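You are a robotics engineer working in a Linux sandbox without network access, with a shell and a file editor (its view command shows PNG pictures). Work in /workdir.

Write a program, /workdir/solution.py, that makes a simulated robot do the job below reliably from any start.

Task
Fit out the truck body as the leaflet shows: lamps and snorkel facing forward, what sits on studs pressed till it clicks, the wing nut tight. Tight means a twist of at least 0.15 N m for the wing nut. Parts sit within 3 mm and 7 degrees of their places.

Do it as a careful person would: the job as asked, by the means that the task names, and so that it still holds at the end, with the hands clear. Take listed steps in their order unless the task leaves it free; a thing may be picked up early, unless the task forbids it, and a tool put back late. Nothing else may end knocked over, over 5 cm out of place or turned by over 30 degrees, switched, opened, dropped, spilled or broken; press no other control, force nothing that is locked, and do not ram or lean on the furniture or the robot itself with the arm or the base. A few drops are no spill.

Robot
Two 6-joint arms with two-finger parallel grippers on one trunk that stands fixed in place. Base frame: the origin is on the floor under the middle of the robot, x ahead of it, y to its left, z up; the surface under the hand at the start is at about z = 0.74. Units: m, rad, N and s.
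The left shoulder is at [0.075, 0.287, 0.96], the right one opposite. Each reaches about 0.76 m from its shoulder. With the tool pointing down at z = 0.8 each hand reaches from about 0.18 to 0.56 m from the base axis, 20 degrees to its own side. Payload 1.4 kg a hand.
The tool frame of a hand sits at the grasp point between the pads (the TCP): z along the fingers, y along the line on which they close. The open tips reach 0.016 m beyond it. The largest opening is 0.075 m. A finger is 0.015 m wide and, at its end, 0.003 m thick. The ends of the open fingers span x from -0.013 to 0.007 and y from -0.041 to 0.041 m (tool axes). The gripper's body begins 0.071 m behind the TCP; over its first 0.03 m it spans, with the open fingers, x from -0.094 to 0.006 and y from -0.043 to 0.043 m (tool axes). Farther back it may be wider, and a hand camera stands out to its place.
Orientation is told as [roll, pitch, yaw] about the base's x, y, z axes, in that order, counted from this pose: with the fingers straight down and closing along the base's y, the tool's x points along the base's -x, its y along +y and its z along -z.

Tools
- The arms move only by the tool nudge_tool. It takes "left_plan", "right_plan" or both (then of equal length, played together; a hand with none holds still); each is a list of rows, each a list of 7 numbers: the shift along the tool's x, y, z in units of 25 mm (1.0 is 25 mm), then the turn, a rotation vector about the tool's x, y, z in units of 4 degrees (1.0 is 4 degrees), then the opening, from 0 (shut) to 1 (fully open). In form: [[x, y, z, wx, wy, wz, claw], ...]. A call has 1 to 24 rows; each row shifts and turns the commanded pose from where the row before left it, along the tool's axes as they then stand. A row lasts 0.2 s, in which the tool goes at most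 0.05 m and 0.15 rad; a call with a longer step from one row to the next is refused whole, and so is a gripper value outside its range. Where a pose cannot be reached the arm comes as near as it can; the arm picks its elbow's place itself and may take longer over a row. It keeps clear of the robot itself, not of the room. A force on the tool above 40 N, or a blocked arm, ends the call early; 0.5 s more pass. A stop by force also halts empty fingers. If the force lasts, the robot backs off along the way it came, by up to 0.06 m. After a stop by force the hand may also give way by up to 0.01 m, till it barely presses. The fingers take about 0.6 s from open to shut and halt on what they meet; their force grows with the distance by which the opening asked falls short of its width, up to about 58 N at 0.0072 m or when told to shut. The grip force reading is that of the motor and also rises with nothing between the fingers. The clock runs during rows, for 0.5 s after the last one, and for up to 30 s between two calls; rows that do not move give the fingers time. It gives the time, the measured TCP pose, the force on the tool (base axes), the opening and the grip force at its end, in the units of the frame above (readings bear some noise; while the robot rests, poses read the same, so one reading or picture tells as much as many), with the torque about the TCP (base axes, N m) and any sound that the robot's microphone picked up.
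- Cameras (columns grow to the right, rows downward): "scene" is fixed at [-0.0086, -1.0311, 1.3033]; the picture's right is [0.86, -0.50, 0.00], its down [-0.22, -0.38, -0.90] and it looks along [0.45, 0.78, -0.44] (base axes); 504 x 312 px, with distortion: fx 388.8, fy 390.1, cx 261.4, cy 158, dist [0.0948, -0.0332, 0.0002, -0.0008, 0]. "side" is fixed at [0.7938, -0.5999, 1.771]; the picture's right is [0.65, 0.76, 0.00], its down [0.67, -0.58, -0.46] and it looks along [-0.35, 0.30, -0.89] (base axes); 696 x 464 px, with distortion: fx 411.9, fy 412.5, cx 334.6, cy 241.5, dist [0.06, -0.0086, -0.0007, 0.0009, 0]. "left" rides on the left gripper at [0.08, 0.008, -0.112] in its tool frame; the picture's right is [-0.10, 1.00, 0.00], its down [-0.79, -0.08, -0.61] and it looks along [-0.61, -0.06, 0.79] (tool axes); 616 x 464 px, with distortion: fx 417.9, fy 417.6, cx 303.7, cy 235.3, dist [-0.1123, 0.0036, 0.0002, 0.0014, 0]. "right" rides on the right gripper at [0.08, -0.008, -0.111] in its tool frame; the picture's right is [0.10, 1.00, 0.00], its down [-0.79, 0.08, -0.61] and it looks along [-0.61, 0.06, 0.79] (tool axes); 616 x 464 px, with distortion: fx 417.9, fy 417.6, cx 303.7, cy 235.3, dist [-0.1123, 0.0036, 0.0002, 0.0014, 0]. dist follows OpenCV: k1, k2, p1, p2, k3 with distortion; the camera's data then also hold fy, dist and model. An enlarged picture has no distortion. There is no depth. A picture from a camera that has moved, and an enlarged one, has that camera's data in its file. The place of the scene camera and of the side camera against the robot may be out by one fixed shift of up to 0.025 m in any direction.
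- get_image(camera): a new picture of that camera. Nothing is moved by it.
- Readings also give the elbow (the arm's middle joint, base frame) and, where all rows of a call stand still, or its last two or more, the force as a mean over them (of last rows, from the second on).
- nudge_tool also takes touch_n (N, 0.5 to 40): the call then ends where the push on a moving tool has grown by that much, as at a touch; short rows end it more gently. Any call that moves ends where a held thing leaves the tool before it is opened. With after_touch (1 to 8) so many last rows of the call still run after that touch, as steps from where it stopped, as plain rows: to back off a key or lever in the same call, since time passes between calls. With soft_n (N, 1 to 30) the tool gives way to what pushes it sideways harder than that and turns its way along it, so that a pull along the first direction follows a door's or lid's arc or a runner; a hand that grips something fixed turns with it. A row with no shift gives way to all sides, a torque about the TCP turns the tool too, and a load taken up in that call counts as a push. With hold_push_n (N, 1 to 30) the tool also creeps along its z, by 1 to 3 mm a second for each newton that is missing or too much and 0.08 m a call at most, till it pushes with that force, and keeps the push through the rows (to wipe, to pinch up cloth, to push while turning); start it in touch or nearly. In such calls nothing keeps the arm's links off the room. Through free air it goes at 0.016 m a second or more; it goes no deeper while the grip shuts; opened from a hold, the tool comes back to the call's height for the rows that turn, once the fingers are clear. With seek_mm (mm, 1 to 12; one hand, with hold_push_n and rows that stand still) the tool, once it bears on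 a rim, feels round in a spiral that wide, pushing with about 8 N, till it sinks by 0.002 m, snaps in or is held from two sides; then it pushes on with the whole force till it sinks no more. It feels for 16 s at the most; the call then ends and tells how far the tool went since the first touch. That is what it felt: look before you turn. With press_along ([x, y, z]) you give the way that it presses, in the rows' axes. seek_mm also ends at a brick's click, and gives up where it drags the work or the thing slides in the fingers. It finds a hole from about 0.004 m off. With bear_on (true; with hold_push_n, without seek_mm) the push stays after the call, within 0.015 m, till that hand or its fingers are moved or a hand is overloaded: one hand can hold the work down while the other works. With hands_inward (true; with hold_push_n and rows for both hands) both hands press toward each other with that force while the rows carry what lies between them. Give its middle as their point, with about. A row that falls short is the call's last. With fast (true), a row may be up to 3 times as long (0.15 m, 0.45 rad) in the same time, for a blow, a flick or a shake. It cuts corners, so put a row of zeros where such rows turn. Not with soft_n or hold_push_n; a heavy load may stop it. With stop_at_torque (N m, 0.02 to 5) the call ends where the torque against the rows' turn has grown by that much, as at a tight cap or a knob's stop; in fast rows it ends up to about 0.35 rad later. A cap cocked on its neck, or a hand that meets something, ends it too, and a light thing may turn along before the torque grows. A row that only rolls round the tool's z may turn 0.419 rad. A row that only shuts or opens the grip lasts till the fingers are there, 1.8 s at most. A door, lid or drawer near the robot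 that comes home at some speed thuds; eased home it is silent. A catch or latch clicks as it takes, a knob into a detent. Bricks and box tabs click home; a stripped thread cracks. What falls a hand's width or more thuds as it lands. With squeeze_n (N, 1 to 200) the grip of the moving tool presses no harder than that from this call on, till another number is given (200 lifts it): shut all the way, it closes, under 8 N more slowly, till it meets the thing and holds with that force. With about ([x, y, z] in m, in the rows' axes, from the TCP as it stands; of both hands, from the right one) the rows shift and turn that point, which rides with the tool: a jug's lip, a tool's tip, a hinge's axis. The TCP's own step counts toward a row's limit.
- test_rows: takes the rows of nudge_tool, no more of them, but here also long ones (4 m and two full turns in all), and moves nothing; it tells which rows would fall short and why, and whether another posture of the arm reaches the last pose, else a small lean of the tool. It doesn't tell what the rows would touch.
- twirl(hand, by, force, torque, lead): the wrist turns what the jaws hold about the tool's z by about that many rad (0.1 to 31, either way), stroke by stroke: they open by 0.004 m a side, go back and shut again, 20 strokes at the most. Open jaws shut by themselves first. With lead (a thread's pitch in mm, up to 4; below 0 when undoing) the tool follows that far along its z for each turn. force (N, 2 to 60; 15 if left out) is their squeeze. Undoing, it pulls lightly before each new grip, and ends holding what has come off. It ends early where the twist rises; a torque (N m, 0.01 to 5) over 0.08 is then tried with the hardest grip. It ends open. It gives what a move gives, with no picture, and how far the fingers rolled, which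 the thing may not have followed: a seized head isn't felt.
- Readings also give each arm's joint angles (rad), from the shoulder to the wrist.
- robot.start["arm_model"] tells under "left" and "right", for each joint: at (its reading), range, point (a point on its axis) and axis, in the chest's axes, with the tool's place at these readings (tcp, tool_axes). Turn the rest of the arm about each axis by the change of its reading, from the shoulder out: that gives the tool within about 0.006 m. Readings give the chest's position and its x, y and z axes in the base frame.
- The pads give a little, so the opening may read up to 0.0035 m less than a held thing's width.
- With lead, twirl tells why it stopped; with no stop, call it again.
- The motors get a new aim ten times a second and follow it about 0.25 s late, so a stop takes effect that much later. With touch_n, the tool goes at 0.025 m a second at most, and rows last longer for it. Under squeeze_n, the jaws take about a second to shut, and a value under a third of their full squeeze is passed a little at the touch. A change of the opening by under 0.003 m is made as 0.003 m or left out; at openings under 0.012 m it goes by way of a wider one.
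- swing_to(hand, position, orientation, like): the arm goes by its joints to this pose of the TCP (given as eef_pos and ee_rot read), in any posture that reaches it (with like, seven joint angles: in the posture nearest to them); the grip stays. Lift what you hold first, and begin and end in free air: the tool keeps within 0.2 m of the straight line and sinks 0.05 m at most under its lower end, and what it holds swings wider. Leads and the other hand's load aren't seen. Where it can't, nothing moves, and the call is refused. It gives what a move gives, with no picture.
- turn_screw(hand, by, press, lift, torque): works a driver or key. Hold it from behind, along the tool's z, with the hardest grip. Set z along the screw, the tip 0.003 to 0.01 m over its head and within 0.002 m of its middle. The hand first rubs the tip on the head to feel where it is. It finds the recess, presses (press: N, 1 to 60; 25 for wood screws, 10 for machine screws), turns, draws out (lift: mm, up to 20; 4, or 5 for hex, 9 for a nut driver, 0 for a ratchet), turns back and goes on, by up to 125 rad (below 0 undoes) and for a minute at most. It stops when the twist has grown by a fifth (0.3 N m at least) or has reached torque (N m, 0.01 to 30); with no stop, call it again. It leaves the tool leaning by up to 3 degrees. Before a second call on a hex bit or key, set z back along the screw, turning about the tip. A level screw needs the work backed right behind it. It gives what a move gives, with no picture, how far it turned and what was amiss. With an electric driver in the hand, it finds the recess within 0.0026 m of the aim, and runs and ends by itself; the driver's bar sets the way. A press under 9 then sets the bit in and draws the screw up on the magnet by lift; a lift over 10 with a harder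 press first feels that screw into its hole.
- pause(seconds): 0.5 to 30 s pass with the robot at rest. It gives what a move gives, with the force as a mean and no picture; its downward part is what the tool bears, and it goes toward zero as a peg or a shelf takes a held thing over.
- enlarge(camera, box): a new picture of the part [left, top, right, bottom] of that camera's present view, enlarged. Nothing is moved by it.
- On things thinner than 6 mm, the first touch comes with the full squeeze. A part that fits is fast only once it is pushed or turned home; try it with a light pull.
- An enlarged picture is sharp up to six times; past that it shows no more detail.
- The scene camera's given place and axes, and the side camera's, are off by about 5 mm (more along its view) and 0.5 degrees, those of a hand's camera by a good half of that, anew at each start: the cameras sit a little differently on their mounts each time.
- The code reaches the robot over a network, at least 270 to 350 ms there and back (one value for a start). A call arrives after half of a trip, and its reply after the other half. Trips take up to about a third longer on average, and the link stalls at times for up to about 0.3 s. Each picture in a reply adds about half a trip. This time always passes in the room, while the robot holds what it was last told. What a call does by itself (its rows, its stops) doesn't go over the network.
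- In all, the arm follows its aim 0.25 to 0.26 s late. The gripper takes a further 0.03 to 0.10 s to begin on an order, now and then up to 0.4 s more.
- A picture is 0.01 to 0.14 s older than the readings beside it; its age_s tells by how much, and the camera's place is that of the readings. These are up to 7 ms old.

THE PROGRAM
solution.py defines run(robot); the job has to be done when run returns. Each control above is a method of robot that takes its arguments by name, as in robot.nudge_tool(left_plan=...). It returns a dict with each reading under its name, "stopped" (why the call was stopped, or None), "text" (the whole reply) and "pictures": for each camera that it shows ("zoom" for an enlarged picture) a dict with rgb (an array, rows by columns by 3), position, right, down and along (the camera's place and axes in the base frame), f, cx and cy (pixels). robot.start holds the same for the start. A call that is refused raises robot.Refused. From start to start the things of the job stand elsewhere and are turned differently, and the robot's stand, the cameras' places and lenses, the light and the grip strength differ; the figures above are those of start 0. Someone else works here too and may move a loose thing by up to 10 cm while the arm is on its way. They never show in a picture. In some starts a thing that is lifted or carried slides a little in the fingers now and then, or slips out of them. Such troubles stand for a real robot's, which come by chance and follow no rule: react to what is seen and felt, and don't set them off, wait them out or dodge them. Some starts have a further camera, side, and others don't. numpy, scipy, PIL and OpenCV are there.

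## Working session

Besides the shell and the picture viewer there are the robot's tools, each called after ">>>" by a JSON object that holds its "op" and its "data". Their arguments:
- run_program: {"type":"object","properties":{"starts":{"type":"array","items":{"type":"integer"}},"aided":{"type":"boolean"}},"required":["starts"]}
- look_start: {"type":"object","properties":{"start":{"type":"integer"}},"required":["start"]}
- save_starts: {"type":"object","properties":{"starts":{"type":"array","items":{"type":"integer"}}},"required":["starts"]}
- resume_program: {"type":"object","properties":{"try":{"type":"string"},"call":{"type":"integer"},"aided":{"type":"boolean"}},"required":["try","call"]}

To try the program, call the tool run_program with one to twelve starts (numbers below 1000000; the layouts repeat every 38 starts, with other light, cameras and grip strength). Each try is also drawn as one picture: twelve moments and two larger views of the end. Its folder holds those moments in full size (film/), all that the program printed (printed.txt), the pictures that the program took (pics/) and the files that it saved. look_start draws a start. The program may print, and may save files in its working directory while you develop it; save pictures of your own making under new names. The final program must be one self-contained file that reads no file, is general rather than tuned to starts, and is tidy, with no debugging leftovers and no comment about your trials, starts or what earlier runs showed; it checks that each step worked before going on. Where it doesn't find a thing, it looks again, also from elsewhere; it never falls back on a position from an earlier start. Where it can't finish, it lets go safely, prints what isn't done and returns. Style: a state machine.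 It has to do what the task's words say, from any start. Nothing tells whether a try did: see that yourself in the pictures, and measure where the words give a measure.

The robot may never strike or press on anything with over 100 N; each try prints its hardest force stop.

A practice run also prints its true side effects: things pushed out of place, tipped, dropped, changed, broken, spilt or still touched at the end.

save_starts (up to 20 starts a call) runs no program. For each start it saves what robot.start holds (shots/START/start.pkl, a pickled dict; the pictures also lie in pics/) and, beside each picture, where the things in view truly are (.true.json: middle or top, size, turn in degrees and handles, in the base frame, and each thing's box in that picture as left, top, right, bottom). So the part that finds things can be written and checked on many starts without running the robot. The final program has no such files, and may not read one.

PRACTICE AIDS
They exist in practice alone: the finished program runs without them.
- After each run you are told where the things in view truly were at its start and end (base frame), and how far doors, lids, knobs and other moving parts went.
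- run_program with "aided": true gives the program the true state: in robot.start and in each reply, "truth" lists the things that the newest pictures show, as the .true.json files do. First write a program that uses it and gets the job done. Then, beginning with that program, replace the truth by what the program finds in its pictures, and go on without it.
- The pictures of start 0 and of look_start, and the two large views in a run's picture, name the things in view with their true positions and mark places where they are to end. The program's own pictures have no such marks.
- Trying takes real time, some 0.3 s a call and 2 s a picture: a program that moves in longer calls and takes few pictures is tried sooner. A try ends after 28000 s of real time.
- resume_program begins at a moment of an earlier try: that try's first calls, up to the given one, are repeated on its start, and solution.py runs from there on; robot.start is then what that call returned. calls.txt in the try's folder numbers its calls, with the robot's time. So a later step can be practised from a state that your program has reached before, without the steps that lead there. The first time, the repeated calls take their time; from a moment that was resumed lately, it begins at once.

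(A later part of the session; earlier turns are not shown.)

```bash
cd /workdir; ls; wc -l src/*; cat build.py
```

```text
F.pkl
R.pkl
S0.pkl
build.py
dev
dyn0.pkl
dyn7.pkl
fixed1.pkl
fixed13.pkl
fixed21.pkl
grip.pkl
layouts.py
mont.py
pics
runs
shots
solution.py
src
start0
survey0.pkl
tmp
   187 src/a_geometry.py
   212 src/b_shapes.py
   378 src/c_vision.py
   169 src/d_arm.py
   154 src/e_parts.py
   340 src/f_world.py
   220 src/g_motion.py
   278 src/h_survey.py
   155 src/i_plan.py
   261 src/j_hands.py
   107 src/k_job.py
  2461 total
"""python build.py [harness.py] [checkpoint.z]: dev build;  python build.py final : stripped build"""
import sys,glob,base64
text=''.join(open(f).read() for f in sorted(glob.glob('/workdir/src/*.py')))
if sys.argv[1:]==['final']: text=''.join(l for l in text.splitlines(True) if not l.rstrip().endswith('# dev'))
else:
    text+=open('/workdir/dev/devlog.py').read()+''.join('\n\n'+open('/workdir/dev/'+f).read() for f in sys.argv[1:] if f.endswith('.py'))
    text+=''.join('\nRESUME = %r\n'%base64.b64encode(open(f,'rb').read()) for f in sys.argv[1:] if f.endswith('.z'))
    text+=''.join('\n'+f+'\n' for f in sys.argv[1:] if '=' in f)
compile(text,'solution.py','exec');open('/workdir/solution.py','w').write(text);print(len(text.splitlines()),'lines')
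```

```bash
cd /workdir; cat src/g_motion.py
```

```text
# ---------------------------------------------------------------- moving the soft arms

LEVERS = np.array([0.45, 0.45, 0.4, 0.24, 0.17, 0.08])  # about how far each joint is from the fingertips
SCATTER = spread_of(0.55, 0.1)  # of what the tool makes of a command
SUBSETS = np.array(list(itertools.product((0, 1), repeat=6)))[1:]


class Trouble(Exception):
    """A step did not go as planned."""


class Astray(Trouble):
    def __init__(self, thing):
        super().__init__(f'the {thing.name} is not where it was')
        self.thing = thing


def yardstick(tool, points, weights=np.eye(3), tilt=0.012):
    """Rows that turn a small step of the tool into the weighted lengths by which it misses at some points."""
    rotation = tool[:3, :3]
    rows = [weights @ np.c_[rotation, -skew(point - tool[:3, 3]) @ rotation] / np.sqrt(len(points)) for point in points]
    return np.vstack(rows + [np.c_[np.zeros((3, 3)), tilt * rotation]])


def eased(rows):
    """Shares of a way that starts and ends gently, for a way that would take so many rows at an even pace."""
    count = 2 + int(1.3 * rows)
    return (1 - np.cos(np.pi * np.arange(1, count + 1) / count))[:, None] / 2


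class Driver:
    """Carries out motions, keeping the world up to date."""

    def __init__(self, robot, world):
        self.robot, self.world, self.reply, self.clicks = robot, world, robot.start, 0

    def call(self, control, **arguments):
        try:
            self.reply = getattr(self.robot, control)(**arguments)
        except self.robot.Refused as refusal:
            raise Trouble(f'{control} was refused: {refusal}')
        self.world.note(self.reply)
        self.clicks += sum(line.count('snap') + line.count('click') for line in self.reply['text'].splitlines() if line.startswith('heard'))
        trace(self, control, arguments)  # dev
        return self.reply

    def picture(self, camera, around=None, radius=0.0):
        """A view from a camera, enlarged about a point if one is given; None if that point is not in its picture."""
        if around is None:
            view = camera.view(self.robot.get_image(camera=camera.name)['pictures'][camera.name])
        else:
            point = carry(inv(camera.pose), around)
            centre = camera.pixels(point)
            if point[2] < 0.03 or (centre < 0).any() or (centre > camera.size).any():
                return None
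            half = camera.size / 2 * np.clip(2 * radius * camera.lens['f'] / point[2] / camera.size[1], 1 / 6, 1)
            centre = centre.clip(half, camera.size - half)
            box = [float(value) for value in (*(centre - half), *(centre + half))]
            view = camera.view(self.robot.enlarge(camera=camera.name, box=box)['pictures']['zoom'])
        self.world.expose(view)
        return view

    def anchor(self, arm):
        """Gives the arm a known aim again. Only in free air."""
        if arm.adrift:
            arm.aim, arm.adrift = arm.q + arm.leads(arm.q, 0), False
            tool = forward(arm.hand, arm.aim)
            self.call('swing_to', hand=arm.hand, position=tool[:3, 3].tolist(), orientation=Rotation.from_matrix(tool[:3, :3] @ DOWN).as_euler('xyz').tolist())

    def play(self, arm, aims, **options):
        """Sends the joints' aims as rows, one for every 0.2 s. False if the arm was stopped on the way."""
        rows = []
        for aim in aims:
            whole = step_of(inv(forward(arm.hand, arm.aim)) @ forward(arm.hand, aim))
            between = forward(arm.hand, np.linspace(arm.aim, aim, 2 + int(max(norm(whole[:3]) / 0.04, norm(whole[3:]) / 0.12))))
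            rows += [np.r_[step_of(inv(a) @ b) / np.repeat((0.025, 4 * DEG), 3), arm.opening / OPEN] for a, b in zip(between, between[1:])]
            arm.aim = aim
        for first in range(0, len(rows), 24):
            if self.call('nudge_tool', **{arm.hand + '_plan': np.array(rows[first:first + 24]).tolist()}, **options)['stopped']:
                arm.aim, arm.adrift = arm.q, True
                return False
        return True

    def bear(self, arm, aims):
        if not self.play(arm, aims):
            raise Trouble(f'the {arm.hand} arm was stopped')

    def grip(self, arm, opening):
        rows = 1 + int(abs(opening - arm.width) / 0.025)
        arm.opening = min(opening, OPEN)
        self.play(arm, [arm.aim] * (rows + 1))

    def move(self, arm, postures, free=True):
        """Goes through closely spaced postures. Each aim leads its joint by the friction, and ends where the joint is at ease."""
        at, ways, aims = arm.q, np.zeros(6), []
        for q in postures:
            at, ways = q, np.where(np.abs(q - at) > 1e-5, np.sign(q - at), ways)
            aims.append(q + arm.leads(q, ways))
        self.bear(arm, aims + [aims[-1], aims[-1], at + arm.leads(at, 0)])
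        if free:
            arm.learn(at, ways)

    def follow(self, arm, postures, pace=0.025):
        """Goes through postures, halting at each."""
        path = [arm.q]
        for q in postures:
            step = q - path[-1]
            path += list(path[-1] + eased(np.abs(step * np.maximum(LEVERS, 0.2)).max() / pace) * step * (np.abs(step) > 0.002))
        self.move(arm, path[1:])

    def glide(self, arm, *tools, pace=0.012, free=True):
        """Takes the tool along straight lines through some poses."""
        path, at = [arm.q], arm.pose
        for tool in tools:
            step = np.r_[tool[:3, 3] - at[:3, 3], vector_of(tool[:3, :3] @ at[:3, :3].T)]
            postures, margins = arm.posture(displaced(at, eased(max(norm(step[:3]), 0.2 * norm(step[3:])) / pace) * step))
            if margins[-1] < -0.03:
                raise Trouble(f'the {arm.hand} arm cannot reach that far')
            path += list(np.where(np.abs(postures - path[-1]).max(0) > 0.002, postures, path[-1]))
            at = tool
        self.move(arm, path[1:], free)

    def trim(self, arm, goal, rows):
        """One small step toward a tool pose, by only those joints that are worth their scatter."""
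        wanted, steering = rows @ step_of(inv(arm.pose) @ goal), jacobian(arm.hand, arm.q)
        slopes = rows @ steering
        used, scatter = slopes * SUBSETS[:, None], np.linalg.solve(steering, np.sqrt(SCATTER))
        normal = np.swapaxes(used, 1, 2) @ used + np.diag((0.07 * norm(slopes, axis=0)) ** 2 + 1e-9)
        steps = np.linalg.solve(normal, (wanted @ used)[..., None])[..., 0]
        strays = 0.7 * ((used @ scatter) ** 2).sum((1, 2)) + 0.3 * ((used * norm(scatter, axis=1)) ** 2).sum((1, 2))
        step, before = steps[(((steps @ slopes.T - wanted) ** 2).sum(1) + 0.3 * strays).argmin()], arm.q
        self.move(arm, [arm.q + step])
        log('    trim', norm(wanted) / MM, (step / MM).round(), ((arm.q - before) / MM).round())  # dev

    def settle(self, arm, goal, rows, within, tries=8):
        """Trims till the tool is near enough to a pose by a yardstick, and tells how near it is."""
        for attempt in range(tries + 1):
            miss = norm(rows @ step_of(inv(arm.pose) @ goal))
            if miss < within * (1 + attempt / tries) or attempt == tries:
                log('  settled', attempt, miss / MM)  # dev
                return miss
            self.trim(arm, goal, rows)

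    def offsets(self, arm, force, point, torque=np.zeros(3)):
        """How far the joints' aims must lead for the tool to put a force and a torque on something at a point."""
        tool = arm.pose
        wrench = np.r_[force @ tool[:3, :3], (torque + np.cross(point - tool[:3, 3], force)) @ tool[:3, :3]]
        return jacobian(arm.hand, arm.q).T @ wrench / STIFFNESS

    # -------- ways through free air

    def bulk(self, arm):
        """Balls in the tool's axes for the hand and for what it carries."""
        carried = [placed(inv(arm.pose) @ thing.pose, thing.solid.balls) for thing in self.world.things if thing.rides_on(arm)]
        return np.vstack([hand_balls(max(arm.width, arm.opening))] + carried)

    def room(self, arm, postures, balls, obstacles, others=True):
        """The clearance of the tool's balls and of the arm's links in each of a stack of postures."""
        body, links = placed(arm.tool(postures), balls), link_balls(arm.hand, postures)
        least = np.minimum(clearance(body, obstacles), clearance(links, obstacles[:-1]))
        for other in self.world.arms.values():
            if others and other is not arm:
                mine, theirs = np.concatenate([body[:, ::5], links], 1), other.balls()[::-2]
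                apart = cdist(mine[..., :3].reshape(-1, 3), theirs[:, :3]) - theirs[:, 3]
                least = np.minimum(least, (apart.min(1).reshape(mine.shape[:2]) - mine[..., 3]).min(1) - 0.03)
        return least

    def route(self, arm, goal):
        """Postures that lead to a goal posture through free air, or None."""
        balls, obstacles = self.bulk(arm), self.world.obstacles(arm)
        ends = np.array([arm.q, goal])
        tight = self.room(arm, ends, balls, obstacles)
        random = np.random.default_rng(0)
        tools = np.repeat(arm.tool(ends), 40, 0)
        inward = (SHOULDERS[arm.hand] - tools[:, :3, 3]) * (1, 1, 0)
        tools[:, :3, 3] += random.uniform(0.02, 0.22, (80, 1)) * Z + random.uniform(-0.15, 0.5, (80, 1)) * inward + random.normal(0, 0.02, (80, 3))
        lifted = backward(arm.hand, tools)[0]
        mixed = ends[0] + random.uniform(0, 1, (60, 1)) * (ends[1] - ends[0]) + random.normal((0, -0.35, -0.1, 0, 0, 0), 0.3, (60, 6))
        nodes = np.vstack([lifted, mixed]).clip(LOWEST + 0.06, HIGHEST - 0.06)
        nodes = np.vstack([ends, nodes[self.room(arm, nodes, balls, obstacles) > 0.03]])
        lengths = cdist(nodes * LEVERS, nodes * LEVERS) + 0.06
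        checked = set()
        for _ in range(250):
            before = dijkstra(lengths, indices=0, return_predecessors=True)[1]
            if before[1] < 0:
                return None
            way = [1]
            while way[0]:
                way.insert(0, before[way[0]])
            fresh = [pair for pair in zip(way, way[1:]) if pair not in checked]
            if not fresh:
                return nodes[way[1:]]
            a, b = fresh[0]
            line = np.linspace(nodes[a], nodes[b], 3 + int(lengths[a, b] / 0.012))
            needed = np.minimum((0.7 * tight.clip(None, 0.04) - 0.001 + 0.25 * cdist(line * LEVERS, ends * LEVERS)).min(1), 0.022)
            if (self.room(arm, line, balls, obstacles) < needed).any():
                lengths[a, b] = lengths[b, a] = 0
            checked.add((a, b))
        return None

    def parking(self, arm):
        return np.array([np.sign(SHOULDERS[arm.hand][1]) * 0.9, -0.2, 1.6, 1.2, np.pi / 2, 0])

    def travel(self, arm, goal):
        """Takes an arm to a posture, with the other one out of its way."""
        other = next(one for one in self.world.arms.values() if one is not arm)
        alone = self.room(arm, goal[None], PALM_BALLS, [(KINDS['stand'].solid, shift(-Z))])[0] > 0.035
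        way = self.route(arm, goal) if alone else None
        if way is None and norm(other.q - self.parking(other)) > 0.2:
            self.anchor(other)
            aside = self.route(other, self.parking(other))
            if aside is not None:
                self.follow(other, aside)
            way = self.route(arm, goal)
        if way is None:
            raise Trouble(f'no free way for the {arm.hand} arm')
        self.anchor(arm)
        self.follow(arm, way, 0.03 if arm.held is None else 0.022)
```

```bash
cd /workdir; cat src/j_hands.py
```

```text
# ---------------------------------------------------------------- taking, leaving and fitting things

TOUCH = 3.0   # N, with which a thing is set down or slid about
PRESS = 24.0  # N, with which it is pressed home


class Handler:
    def __init__(self, surveyor):
        self.surveyor, self.driver, self.world, self.random = surveyor, surveyor.driver, surveyor.world, surveyor.random

    def go(self, arm, *tools):
        """Travels to the first of some tool poses that is within reach."""
        postures, margins = arm.posture(np.array(tools))
        good = np.flatnonzero((margins > 0.03) | (margins == margins.max()) & (margins > 0))
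        if not len(good):
            raise Trouble(f'the {arm.hand} arm cannot reach there')
        self.driver.travel(arm, postures[good[0]])

    def watch(self, arm, things, around=None, radius=0.0):
        return self.surveyor.look(self.world.cameras[arm.hand], things, around, radius)

    def sees(self, arm, thing, leeway=None):
        """Whether the hand's camera shows a thing where it should be, or within some leeway (mm, degrees). None if it is hidden."""
        things = [thing] + ([thing.parent] if isinstance(thing.parent, Thing) else [])
        seen = self.watch(arm, things, thing.middle, max(1.5 * thing.solid.radius, 0.03)).get(thing)
        if seen is False and leeway is not None:
            self.world.doubt(thing, spread_about(thing.pose, thing.middle, *leeway))
            seen = self.watch(arm, things, thing.middle, 1.5 * thing.solid.radius + 0.02).get(thing)
        return seen

    def confirm(self, arm, thing, leeway=((3, 3, 0.5), (1, 1, 8))):
        if self.sees(arm, thing, leeway) is False:
            raise Astray(thing)

    def opening_for(self, thing, grasp):
        """As wide as the neighbours allow."""
        widers = np.array([6, 9, 13, 18, 24]) * MM
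        rooms = clearance(placed(thing.pose, np.array([grasp.sweep(wider) for wider in widers])), self.world.obstacles(), TABLE_Z - MM, 0.01)
        return np.clip(grasp.width + widers[(rooms + 0.05 * widers).argmax()], 0.013, OPEN)

    def take(self, arm, thing, grasp):
        """Shuts the fingers on a thing."""
        def goal(back):
            return thing.pose @ grasp.tool @ shift(-back * Z)
        log('TAKE', thing.name, arm.hand, grasp.pinch.point, grasp.pinch.axis, 'lean', lean(goal(0)) / DEG, 'q', arm.posture(goal(0))[0])  # dev
        self.driver.grip(arm, self.opening_for(thing, grasp))
        self.go(arm, goal(BACK_OFF))
        self.watch(arm, self.world.things)
        self.confirm(arm, thing)
        for back, within in ((0.017, 1.5 * MM), (0, 0.8 * MM)):
            self.driver.glide(arm, goal(back))
            self.confirm(arm, thing)
            self.driver.settle(arm, goal(back), yardstick(arm.pose, [carry(arm.pose, 0.012 * Z)], tilt=0.02), within, 5)
        self.driver.grip(arm, 0)
        log('  shut', arm.width / MM, 'of', grasp.width / MM, self.driver.reply[arm.hand + '_finger_force'], step_of(inv(goal(0)) @ arm.pose) * UNITS)  # dev
        if not -min(4.5 * MM, 0.7 * grasp.width) < arm.width - grasp.width < 3 * MM:
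            self.world.doubt(thing, lying_spread(thing.solid, thing.pose, 5, 10))
            raise Trouble(f'the fingers missed the {thing.name}')
        self.world.hand_over(thing, arm)
        arm.held, arm.hold = thing, arm.width

    def lift(self, arm, grasp, height):
        """Lifts what the fingers have shut on, and sees how it lies in them."""
        thing = arm.held
        about = adjoint(inv(thing.local) @ shift(carry(thing.local, np.multiply(grasp.pinch.point, MM))))
        self.world.doubt(thing, about @ spread_of((0.5, 3, 0.5), (3, 2, 3)) @ about.T)
        self.world.fuse(arm, thing, inv(grasp.tool), inv(about @ spread_of((100, 0.4, 100), (4, 90, 4)) @ about.T))
        self.driver.glide(arm, shift(height * Z) @ arm.pose, free=False)
        self.check_hold(arm)
        log('  in hand', step_of(thing.local @ grasp.tool) * UNITS, np.sqrt(np.diag(self.world.spread_between(arm, thing))) * UNITS)  # dev

    def check_hold(self, arm):
        if arm.emptied or self.sees(arm, arm.held, (3, 8)) is False:
            raise Trouble(f'the {arm.held.name} is not in the fingers as it should be')

    def release(self, arm, parent):
        thing, arm.held = arm.held, None
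        self.world.hand_over(thing, parent)
        self.driver.grip(arm, max(arm.width + 8 * MM, 0.013))
        self.world.doubt(thing, spread_of(1.2, 1.5))
        self.driver.glide(arm, arm.pose @ shift(-BACK_OFF * Z), free=False)

    def bearings(self, arm, point):
        """How a point on the hand moves for a turn of the shoulder that lowers it, of the trunk, and of the wrist as it slides on."""
        points, axes, _ = chain(arm.hand, arm.q)
        ways = np.cross(axes, point - points)
        wrist = np.sign(ways[3, 2])
        return ways[1], ways[0], wrist * (ways[3] - ways[1] * ways[3, 2] / ways[1, 2]), wrist

    def land(self, arm, point, drop, force=TOUCH):
        """Lowers a point on the hand by the shoulder till it bears on something."""
        shoulder = np.eye(6)[1]
        start = arm.q + arm.leads(arm.q, shoulder)
        touch = start - shoulder * max(drop, 0) / self.bearings(arm, point)[0][2]
        push = self.driver.offsets(arm, -force * Z, point)
        self.driver.bear(arm, [start, touch] + [touch + share * push for share in (0.25, 0.5, 0.75, 1, 1)])

    def ease(self, arm):
        """Takes all force off what the hand touches."""
        self.driver.play(arm, np.linspace(arm.aim, arm.q + arm.leads(arm.q, 0), 3)[1:])

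    def put_down(self, arm, place):
        thing = arm.held

        def goal(height):
            return shift(height * Z) @ place @ inv(thing.local)
        log('PUT', thing.name, place[:3, 3], 'lean', lean(goal(0)) / DEG)  # dev
        self.go(arm, goal(0.04), goal(0.02))
        self.watch(arm, self.world.things)
        self.sees(arm, thing, (4, 12))
        if arm.emptied:
            raise Trouble(f'the {thing.name} has slipped out of the fingers')
        self.driver.glide(arm, goal(0.005))
        corners = carry(thing.pose, thing.solid.corners)
        self.driver.settle(arm, goal(0.005), yardstick(arm.pose, [corners.mean(0)], 0.3 * np.eye(3), 0.05), 1.2 * MM, 3)
        corners = carry(thing.pose, thing.solid.corners)
        self.land(arm, carry(arm.pose, 0.01 * Z), corners[:, 2].min() - TABLE_Z, 2)
        log('  landed', (carry(thing.pose, thing.solid.corners)[:, 2].min() - TABLE_Z) / MM, step_of(inv(place) @ thing.pose) * UNITS)  # dev
        self.ease(arm)
        self.release(arm, None)
        self.world.lay(thing)
        self.confirm(arm, thing, ((5, 5, 0.3), (1, 1, 12)))

    def retreat(self, arm):
        """Gets a hand out into free air. What has slipped from it is lost."""
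        if arm.held is not None and arm.emptied:
            self.world.lose(arm.held)
            arm.held = None
        if self.driver.room(arm, arm.q[None], self.driver.bulk(arm), self.world.obstacles(arm), False)[0] < 0.01:
            self.ease(arm)
            if arm.held is None and arm.opening == 0:
                self.driver.grip(arm, max(arm.width + 8 * MM, 0.013))
            ways = [shift(0.025 * Z) @ arm.pose, arm.pose @ shift(-0.03 * Z)]
            self.driver.glide(arm, ways[arm.held is None], free=False)

    # -------- on the truck

    def pegs(self, thing):
        return carry(thing.pose, MM * np.array([(x, y, 0) for x, y in thing.kind.pegs]))

    def study(self, arm):
        """Looks closely at the held thing and at what is on the truck."""
        thing, truck = arm.held, self.world.named('truck')[0]
        things = [one for one in self.world.things if one is thing or one.rides_on(truck)]
        middle = carry(thing.pose, thing.solid.middle * (1, 1, 0.3))
        if self.watch(arm, things, middle, max(1.4 * thing.solid.radius, 0.05)).get(thing) is False:
            self.check_hold(arm)

    def approach(self, arm, base, seat):
        thing = arm.held
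        tool = base.pose @ shift(thing.kind.entry * MM * Z) @ seat @ inv(thing.local)
        self.go(arm, *[shift(height * Z) @ tool for height in (0.04, 0.03, 0.02, 0.012)])
        self.world.doubt(thing, spread_of(0.3, 0.5))
        seen = self.watch(arm, self.world.things)
        if seen.get(self.world.named('truck')[0]) is False:
            raise Astray(self.world.named('truck')[0])
        self.check_hold(arm)

    def hover(self, arm, base, seat, short, above=3.5 * MM):
        """Brings the held thing to where the shoulder alone will lower it onto its studs, or some way short of them."""
        thing = arm.held
        for attempt in range(4):
            down, _, onward, _ = self.bearings(arm, self.pegs(thing).mean(0))
            way = down / down[2]
            goal = shift(above * way - short * unit(onward)) @ base.pose @ shift(thing.kind.entry * MM * Z) @ seat @ inv(thing.local)
            rows = yardstick(arm.pose, self.pegs(thing), np.eye(3) - np.outer(way, Z) + 0.2 * np.outer(Z, Z), 0.025)
            miss = norm(rows @ step_of(inv(arm.pose) @ goal))
            log('  hover', miss / MM, step_of(inv(base.pose @ seat) @ thing.pose) * UNITS, np.sqrt(np.diag(self.world.spread_between(base, thing))) * UNITS)  # dev
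            if attempt and miss < (0.6 + 0.3 * attempt) * MM:
                return
            if gap(arm.pose, goal)[0] > 6 * MM and attempt < 2:
                self.driver.glide(arm, goal)
            else:
                self.driver.settle(arm, goal, rows, 0.6 * MM, 5)
            self.study(arm)

    def feel(self, arm, centre, reach):
        """Sweeps the held thing from side to side on top of its studs, creeping on. True once it has dropped onto them."""
        point = first = self.pegs(arm.held).mean(0)
        drag, urge, swing = 0.35 * TOUCH, 0.014, reach + 1.5 * MM
        for side in SIDES * 6:
            _, sideways, onward, wrist = self.bearings(arm, point)
            across, q = side * unit(sideways), arm.q.copy()
            q[0] += side * ((centre - point) @ across + swing) / norm(sideways)
            q[3] += wrist * urge
            lead = self.driver.offsets(arm, drag * across, point).clip((-1, -1, -1, -1, -0.015, -0.01), (1, 1, 1, 1, 0.015, 0.01))
            aim = q + arm.leads(q, np.array([side, 1, 0, 0, 0, 0])) + lead + self.driver.offsets(arm, -TOUCH * Z, point)
            self.driver.bear(arm, [arm.aim + share * (aim - arm.aim) for share in (0.6, 0.75, 0.9, 1)])
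            before, point = point, self.pegs(arm.held).mean(0)
            log('   feel', (point - centre) @ unit(sideways) / MM, (point - centre) @ unit(onward) / MM, 'drag', drag, 'urge', urge / MM, 'sunk', (first - point)[2] / MM)  # dev
            if first[2] - point[2] > 2.8 * MM:
                return True
            if (point - centre) @ unit(onward) > reach or abs((point - centre) @ across) > swing + 4 * MM:
                break
            drag = np.clip(drag + 0.1 * (swing - (point - centre) @ across) / MM, 0, 0.8 * TOUCH)
            urge = np.clip(urge + 0.8 * (0.8 * MM - (point - before) @ unit(onward)) / norm(onward), -0.02, 0.06)
        return False

    def press(self, arm, point):
        """Pushes straight down on a point, harder and harder till there is a click, and eases off again."""
        rest, each = arm.q + arm.leads(arm.q, np.eye(6)[1]), self.driver.offsets(arm, -Z, point)
        most, clicks = min(1.35 * PRESS, 0.084 / norm(jacobian(arm.hand, arm.q)[:3] @ each)), self.driver.clicks
        for forces in ((0.25, 0.5, 0.7, 0.85, 1, 1), (1.1, 1.2, 1.35, 1.35)):
            going = self.driver.play(arm, [rest + min(share * PRESS, most) * each for share in forces])
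            log('  press', min(forces[-1] * PRESS, most), 'F', arm.force, 'clicks', self.driver.clicks - clicks)  # dev
            if self.driver.clicks > clicks or not going or most <= PRESS:
                break
        self.driver.play(arm, np.linspace(arm.aim, rest, 5)[1:])
        self.ease(arm)
        return self.driver.clicks > clicks

    def sink(self, arm, base, seat):
        """Lowers a thing that has found its holder or post to the bottom."""
        thing = arm.held
        for _ in range(4):
            height = (inv(base.pose @ seat) @ thing.pose)[2, 3]
            log('  sink', height / MM)  # dev
            if height < 2 * MM:
                return True
            if height > 6 * MM:
                self.driver.glide(arm, shift(-(height - 3 * MM) * Z) @ arm.pose, pace=0.006, free=False)
            self.land(arm, self.pegs(thing).mean(0), min(height, 4 * MM))
        return False

    def enter(self, arm, base, seat, attempt):
        """Sets the held thing on its studs, or in its holder, once. False if it stayed on top."""
        thing, entry = arm.held, arm.held.kind.entry * MM

        def height():
            return (inv(base.pose @ seat) @ thing.pose)[2, 3]
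        self.hover(arm, base, seat, (0, 1, 2, 0, 3, -1)[attempt % 6] * MM)
        self.land(arm, self.pegs(thing).mean(0), height() - entry)
        log('  landed', step_of(inv(base.pose @ seat) @ thing.pose) * UNITS, 'F', arm.force)  # dev
        return height() < entry - 3.2 * MM or self.feel(arm, (base.pose @ seat)[:3, 3], (2.5 + 0.3 * attempt) * MM) or height() < entry - 2.4 * MM

    def withdraw(self, arm, base, seat):
        rise = (arm.held.kind.entry + 7) * MM - (inv(base.pose @ seat) @ arm.held.pose)[2, 3]
        self.ease(arm)
        self.driver.glide(arm, shift(max(rise, 5 * MM) * Z) @ arm.pose, free=False)
        self.world.doubt(arm.held, spread_of(0.3, 0.7))
        self.study(arm)

    def poke(self, arm, thing, tool):
        """Presses a thing that sits on its studs home with the shut fingertips. True if it clicks."""
        def goal(height):
            return shift(height * Z) @ thing.pose @ tool
        log('POKE', thing.name, arm.hand, 'lean', lean(goal(0)) / DEG)  # dev
        self.driver.grip(arm, 0)
        self.go(arm, goal(0.03), goal(0.02))
        self.watch(arm, self.world.things)
        self.driver.glide(arm, goal(0.005))
        self.sees(arm, thing)
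        tip = carry(arm.pose, 0.016 * Z)
        self.driver.settle(arm, goal(0.004), yardstick(arm.pose, [tip], np.diag((1, 1, 0.2))), 1.0 * MM, 5)
        self.land(arm, carry(arm.pose, 0.016 * Z), (arm.pose - goal(0))[2, 3] + MM)
        clicked = self.press(arm, carry(arm.pose, 0.016 * Z))
        self.world.doubt(thing, spread_of(1, 1))
        self.driver.glide(arm, shift(0.025 * Z) @ arm.pose, free=False)
        return clicked
```

```bash
cd /workdir; cat src/k_job.py
```

```text
# ---------------------------------------------------------------- the job, as a state machine: each state returns the next

class Job:
    def __init__(self, robot, world):
        self.world, self.driver = world, Driver(robot, world)
        self.surveyor, self.planner = Surveyor(self.driver), Planner(world)
        self.hands = Handler(self.surveyor)
        self.fitted, self.failures = {}, collections.Counter()
        self.step = self.move = None
        self.clicked = False

    def run(self, state):
        while state is not None:
            try:
                state = state()
            except Trouble as trouble:
                log('TROUBLE', state.__name__, trouble)  # dev
                self.failures[self.step] += 1
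                if isinstance(trouble, Astray):
                    self.world.lose(trouble.thing)
                state = self.recover if self.failures[self.step] < 8 else None

    def survey(self):
        self.surveyor.survey()
        return self.choose

    def choose(self):
        keep(self)  # dev
        left = [step for step in JOB if step not in self.fitted and self.failures[step] < 3 and step.name != 'nut']
        if not left:
            return None
        self.step = left[0]
        things = [thing for thing in self.world.named(self.step.name) if thing not in self.fitted.values()]
        if not things:
            raise Trouble(f'no {self.step.name} was found')
        self.move = self.planner.route(things, seats_of(self.step), self.world.named(self.step.base)[0])
        return self.fetch

    def fetch(self):
        move = self.move
        rise = 0.02 + (move.thing.parent is not None) * move.thing.kind.entry * MM
        self.world.relabel(move.thing, move.twin)
        self.hands.take(move.arm, move.thing, move.grasp)
        self.hands.lift(move.arm, move.grasp, rise)
        return self.put_down if move.base is None else self.fit

    def put_down(self):
        self.hands.put_down(self.move.arm, self.move.place)
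        return self.choose

    def fit(self):
        arm, thing, base, seat = self.move.arm, self.move.thing, self.move.base, self.move.place
        log('FIT', thing.name, arm.hand, 'lean', lean(base.pose @ seat @ inv(thing.local)) / DEG, 'q', arm.posture(base.pose @ seat @ inv(thing.local))[0])  # dev
        self.hands.approach(arm, base, seat)
        self.clicked = False
        for attempt in range(8):
            if self.hands.enter(arm, base, seat, attempt):
                if thing.name == 'rack':
                    break
                if thing.kind.crown is None:
                    if self.hands.sink(arm, base, seat):
                        break
                else:
                    self.clicked = self.hands.press(arm, self.hands.pegs(thing).mean(0))
                    if self.clicked:
                        break
            self.hands.withdraw(arm, base, seat)
        else:
            raise Trouble(f'the {thing.name} did not go into its place')
        log('ENTERED', thing.name, attempt)  # dev
        self.hands.ease(arm)
        self.hands.release(arm, base)
        return self.check

    def check(self):
        arm, thing, base, seat = self.move.arm, self.move.thing, self.move.base, self.move.place
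        seen = self.hands.sees(arm, thing, (2, 4))
        log('LEFT', thing.name, seen, self.clicked, step_of(inv(seat) @ thing.local) * UNITS, truly(thing))  # dev
        if thing.kind.crown is not None and not self.clicked:
            presser, tool = self.planner.poke(thing)
            self.clicked = self.hands.poke(presser, thing, tool)
            seen = self.hands.sees(presser, thing, (2, 4))
            log('LEFT', thing.name, seen, self.clicked, step_of(inv(seat) @ thing.local) * UNITS, truly(thing))  # dev
            if not self.clicked:
                raise Trouble(f'the {thing.name} did not click')
        self.world.fuse(base, thing, seat, inv(spread_of(0.6, 0.5)))
        self.fitted[self.step] = thing
        return self.choose

    def recover(self):
        for arm in self.world.arms.values():
            self.hands.retreat(arm)
            if arm.held is not None:
                self.hands.put_down(arm, self.planner.way_out(arm, self.move.grasp.pinch))
        return self.search

    def search(self):
        if self.surveyor.missing():
            self.surveyor.search()
        return self.choose


def run(robot):
    job = Job(robot, World(robot.start))
    job.run(job.survey)
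```

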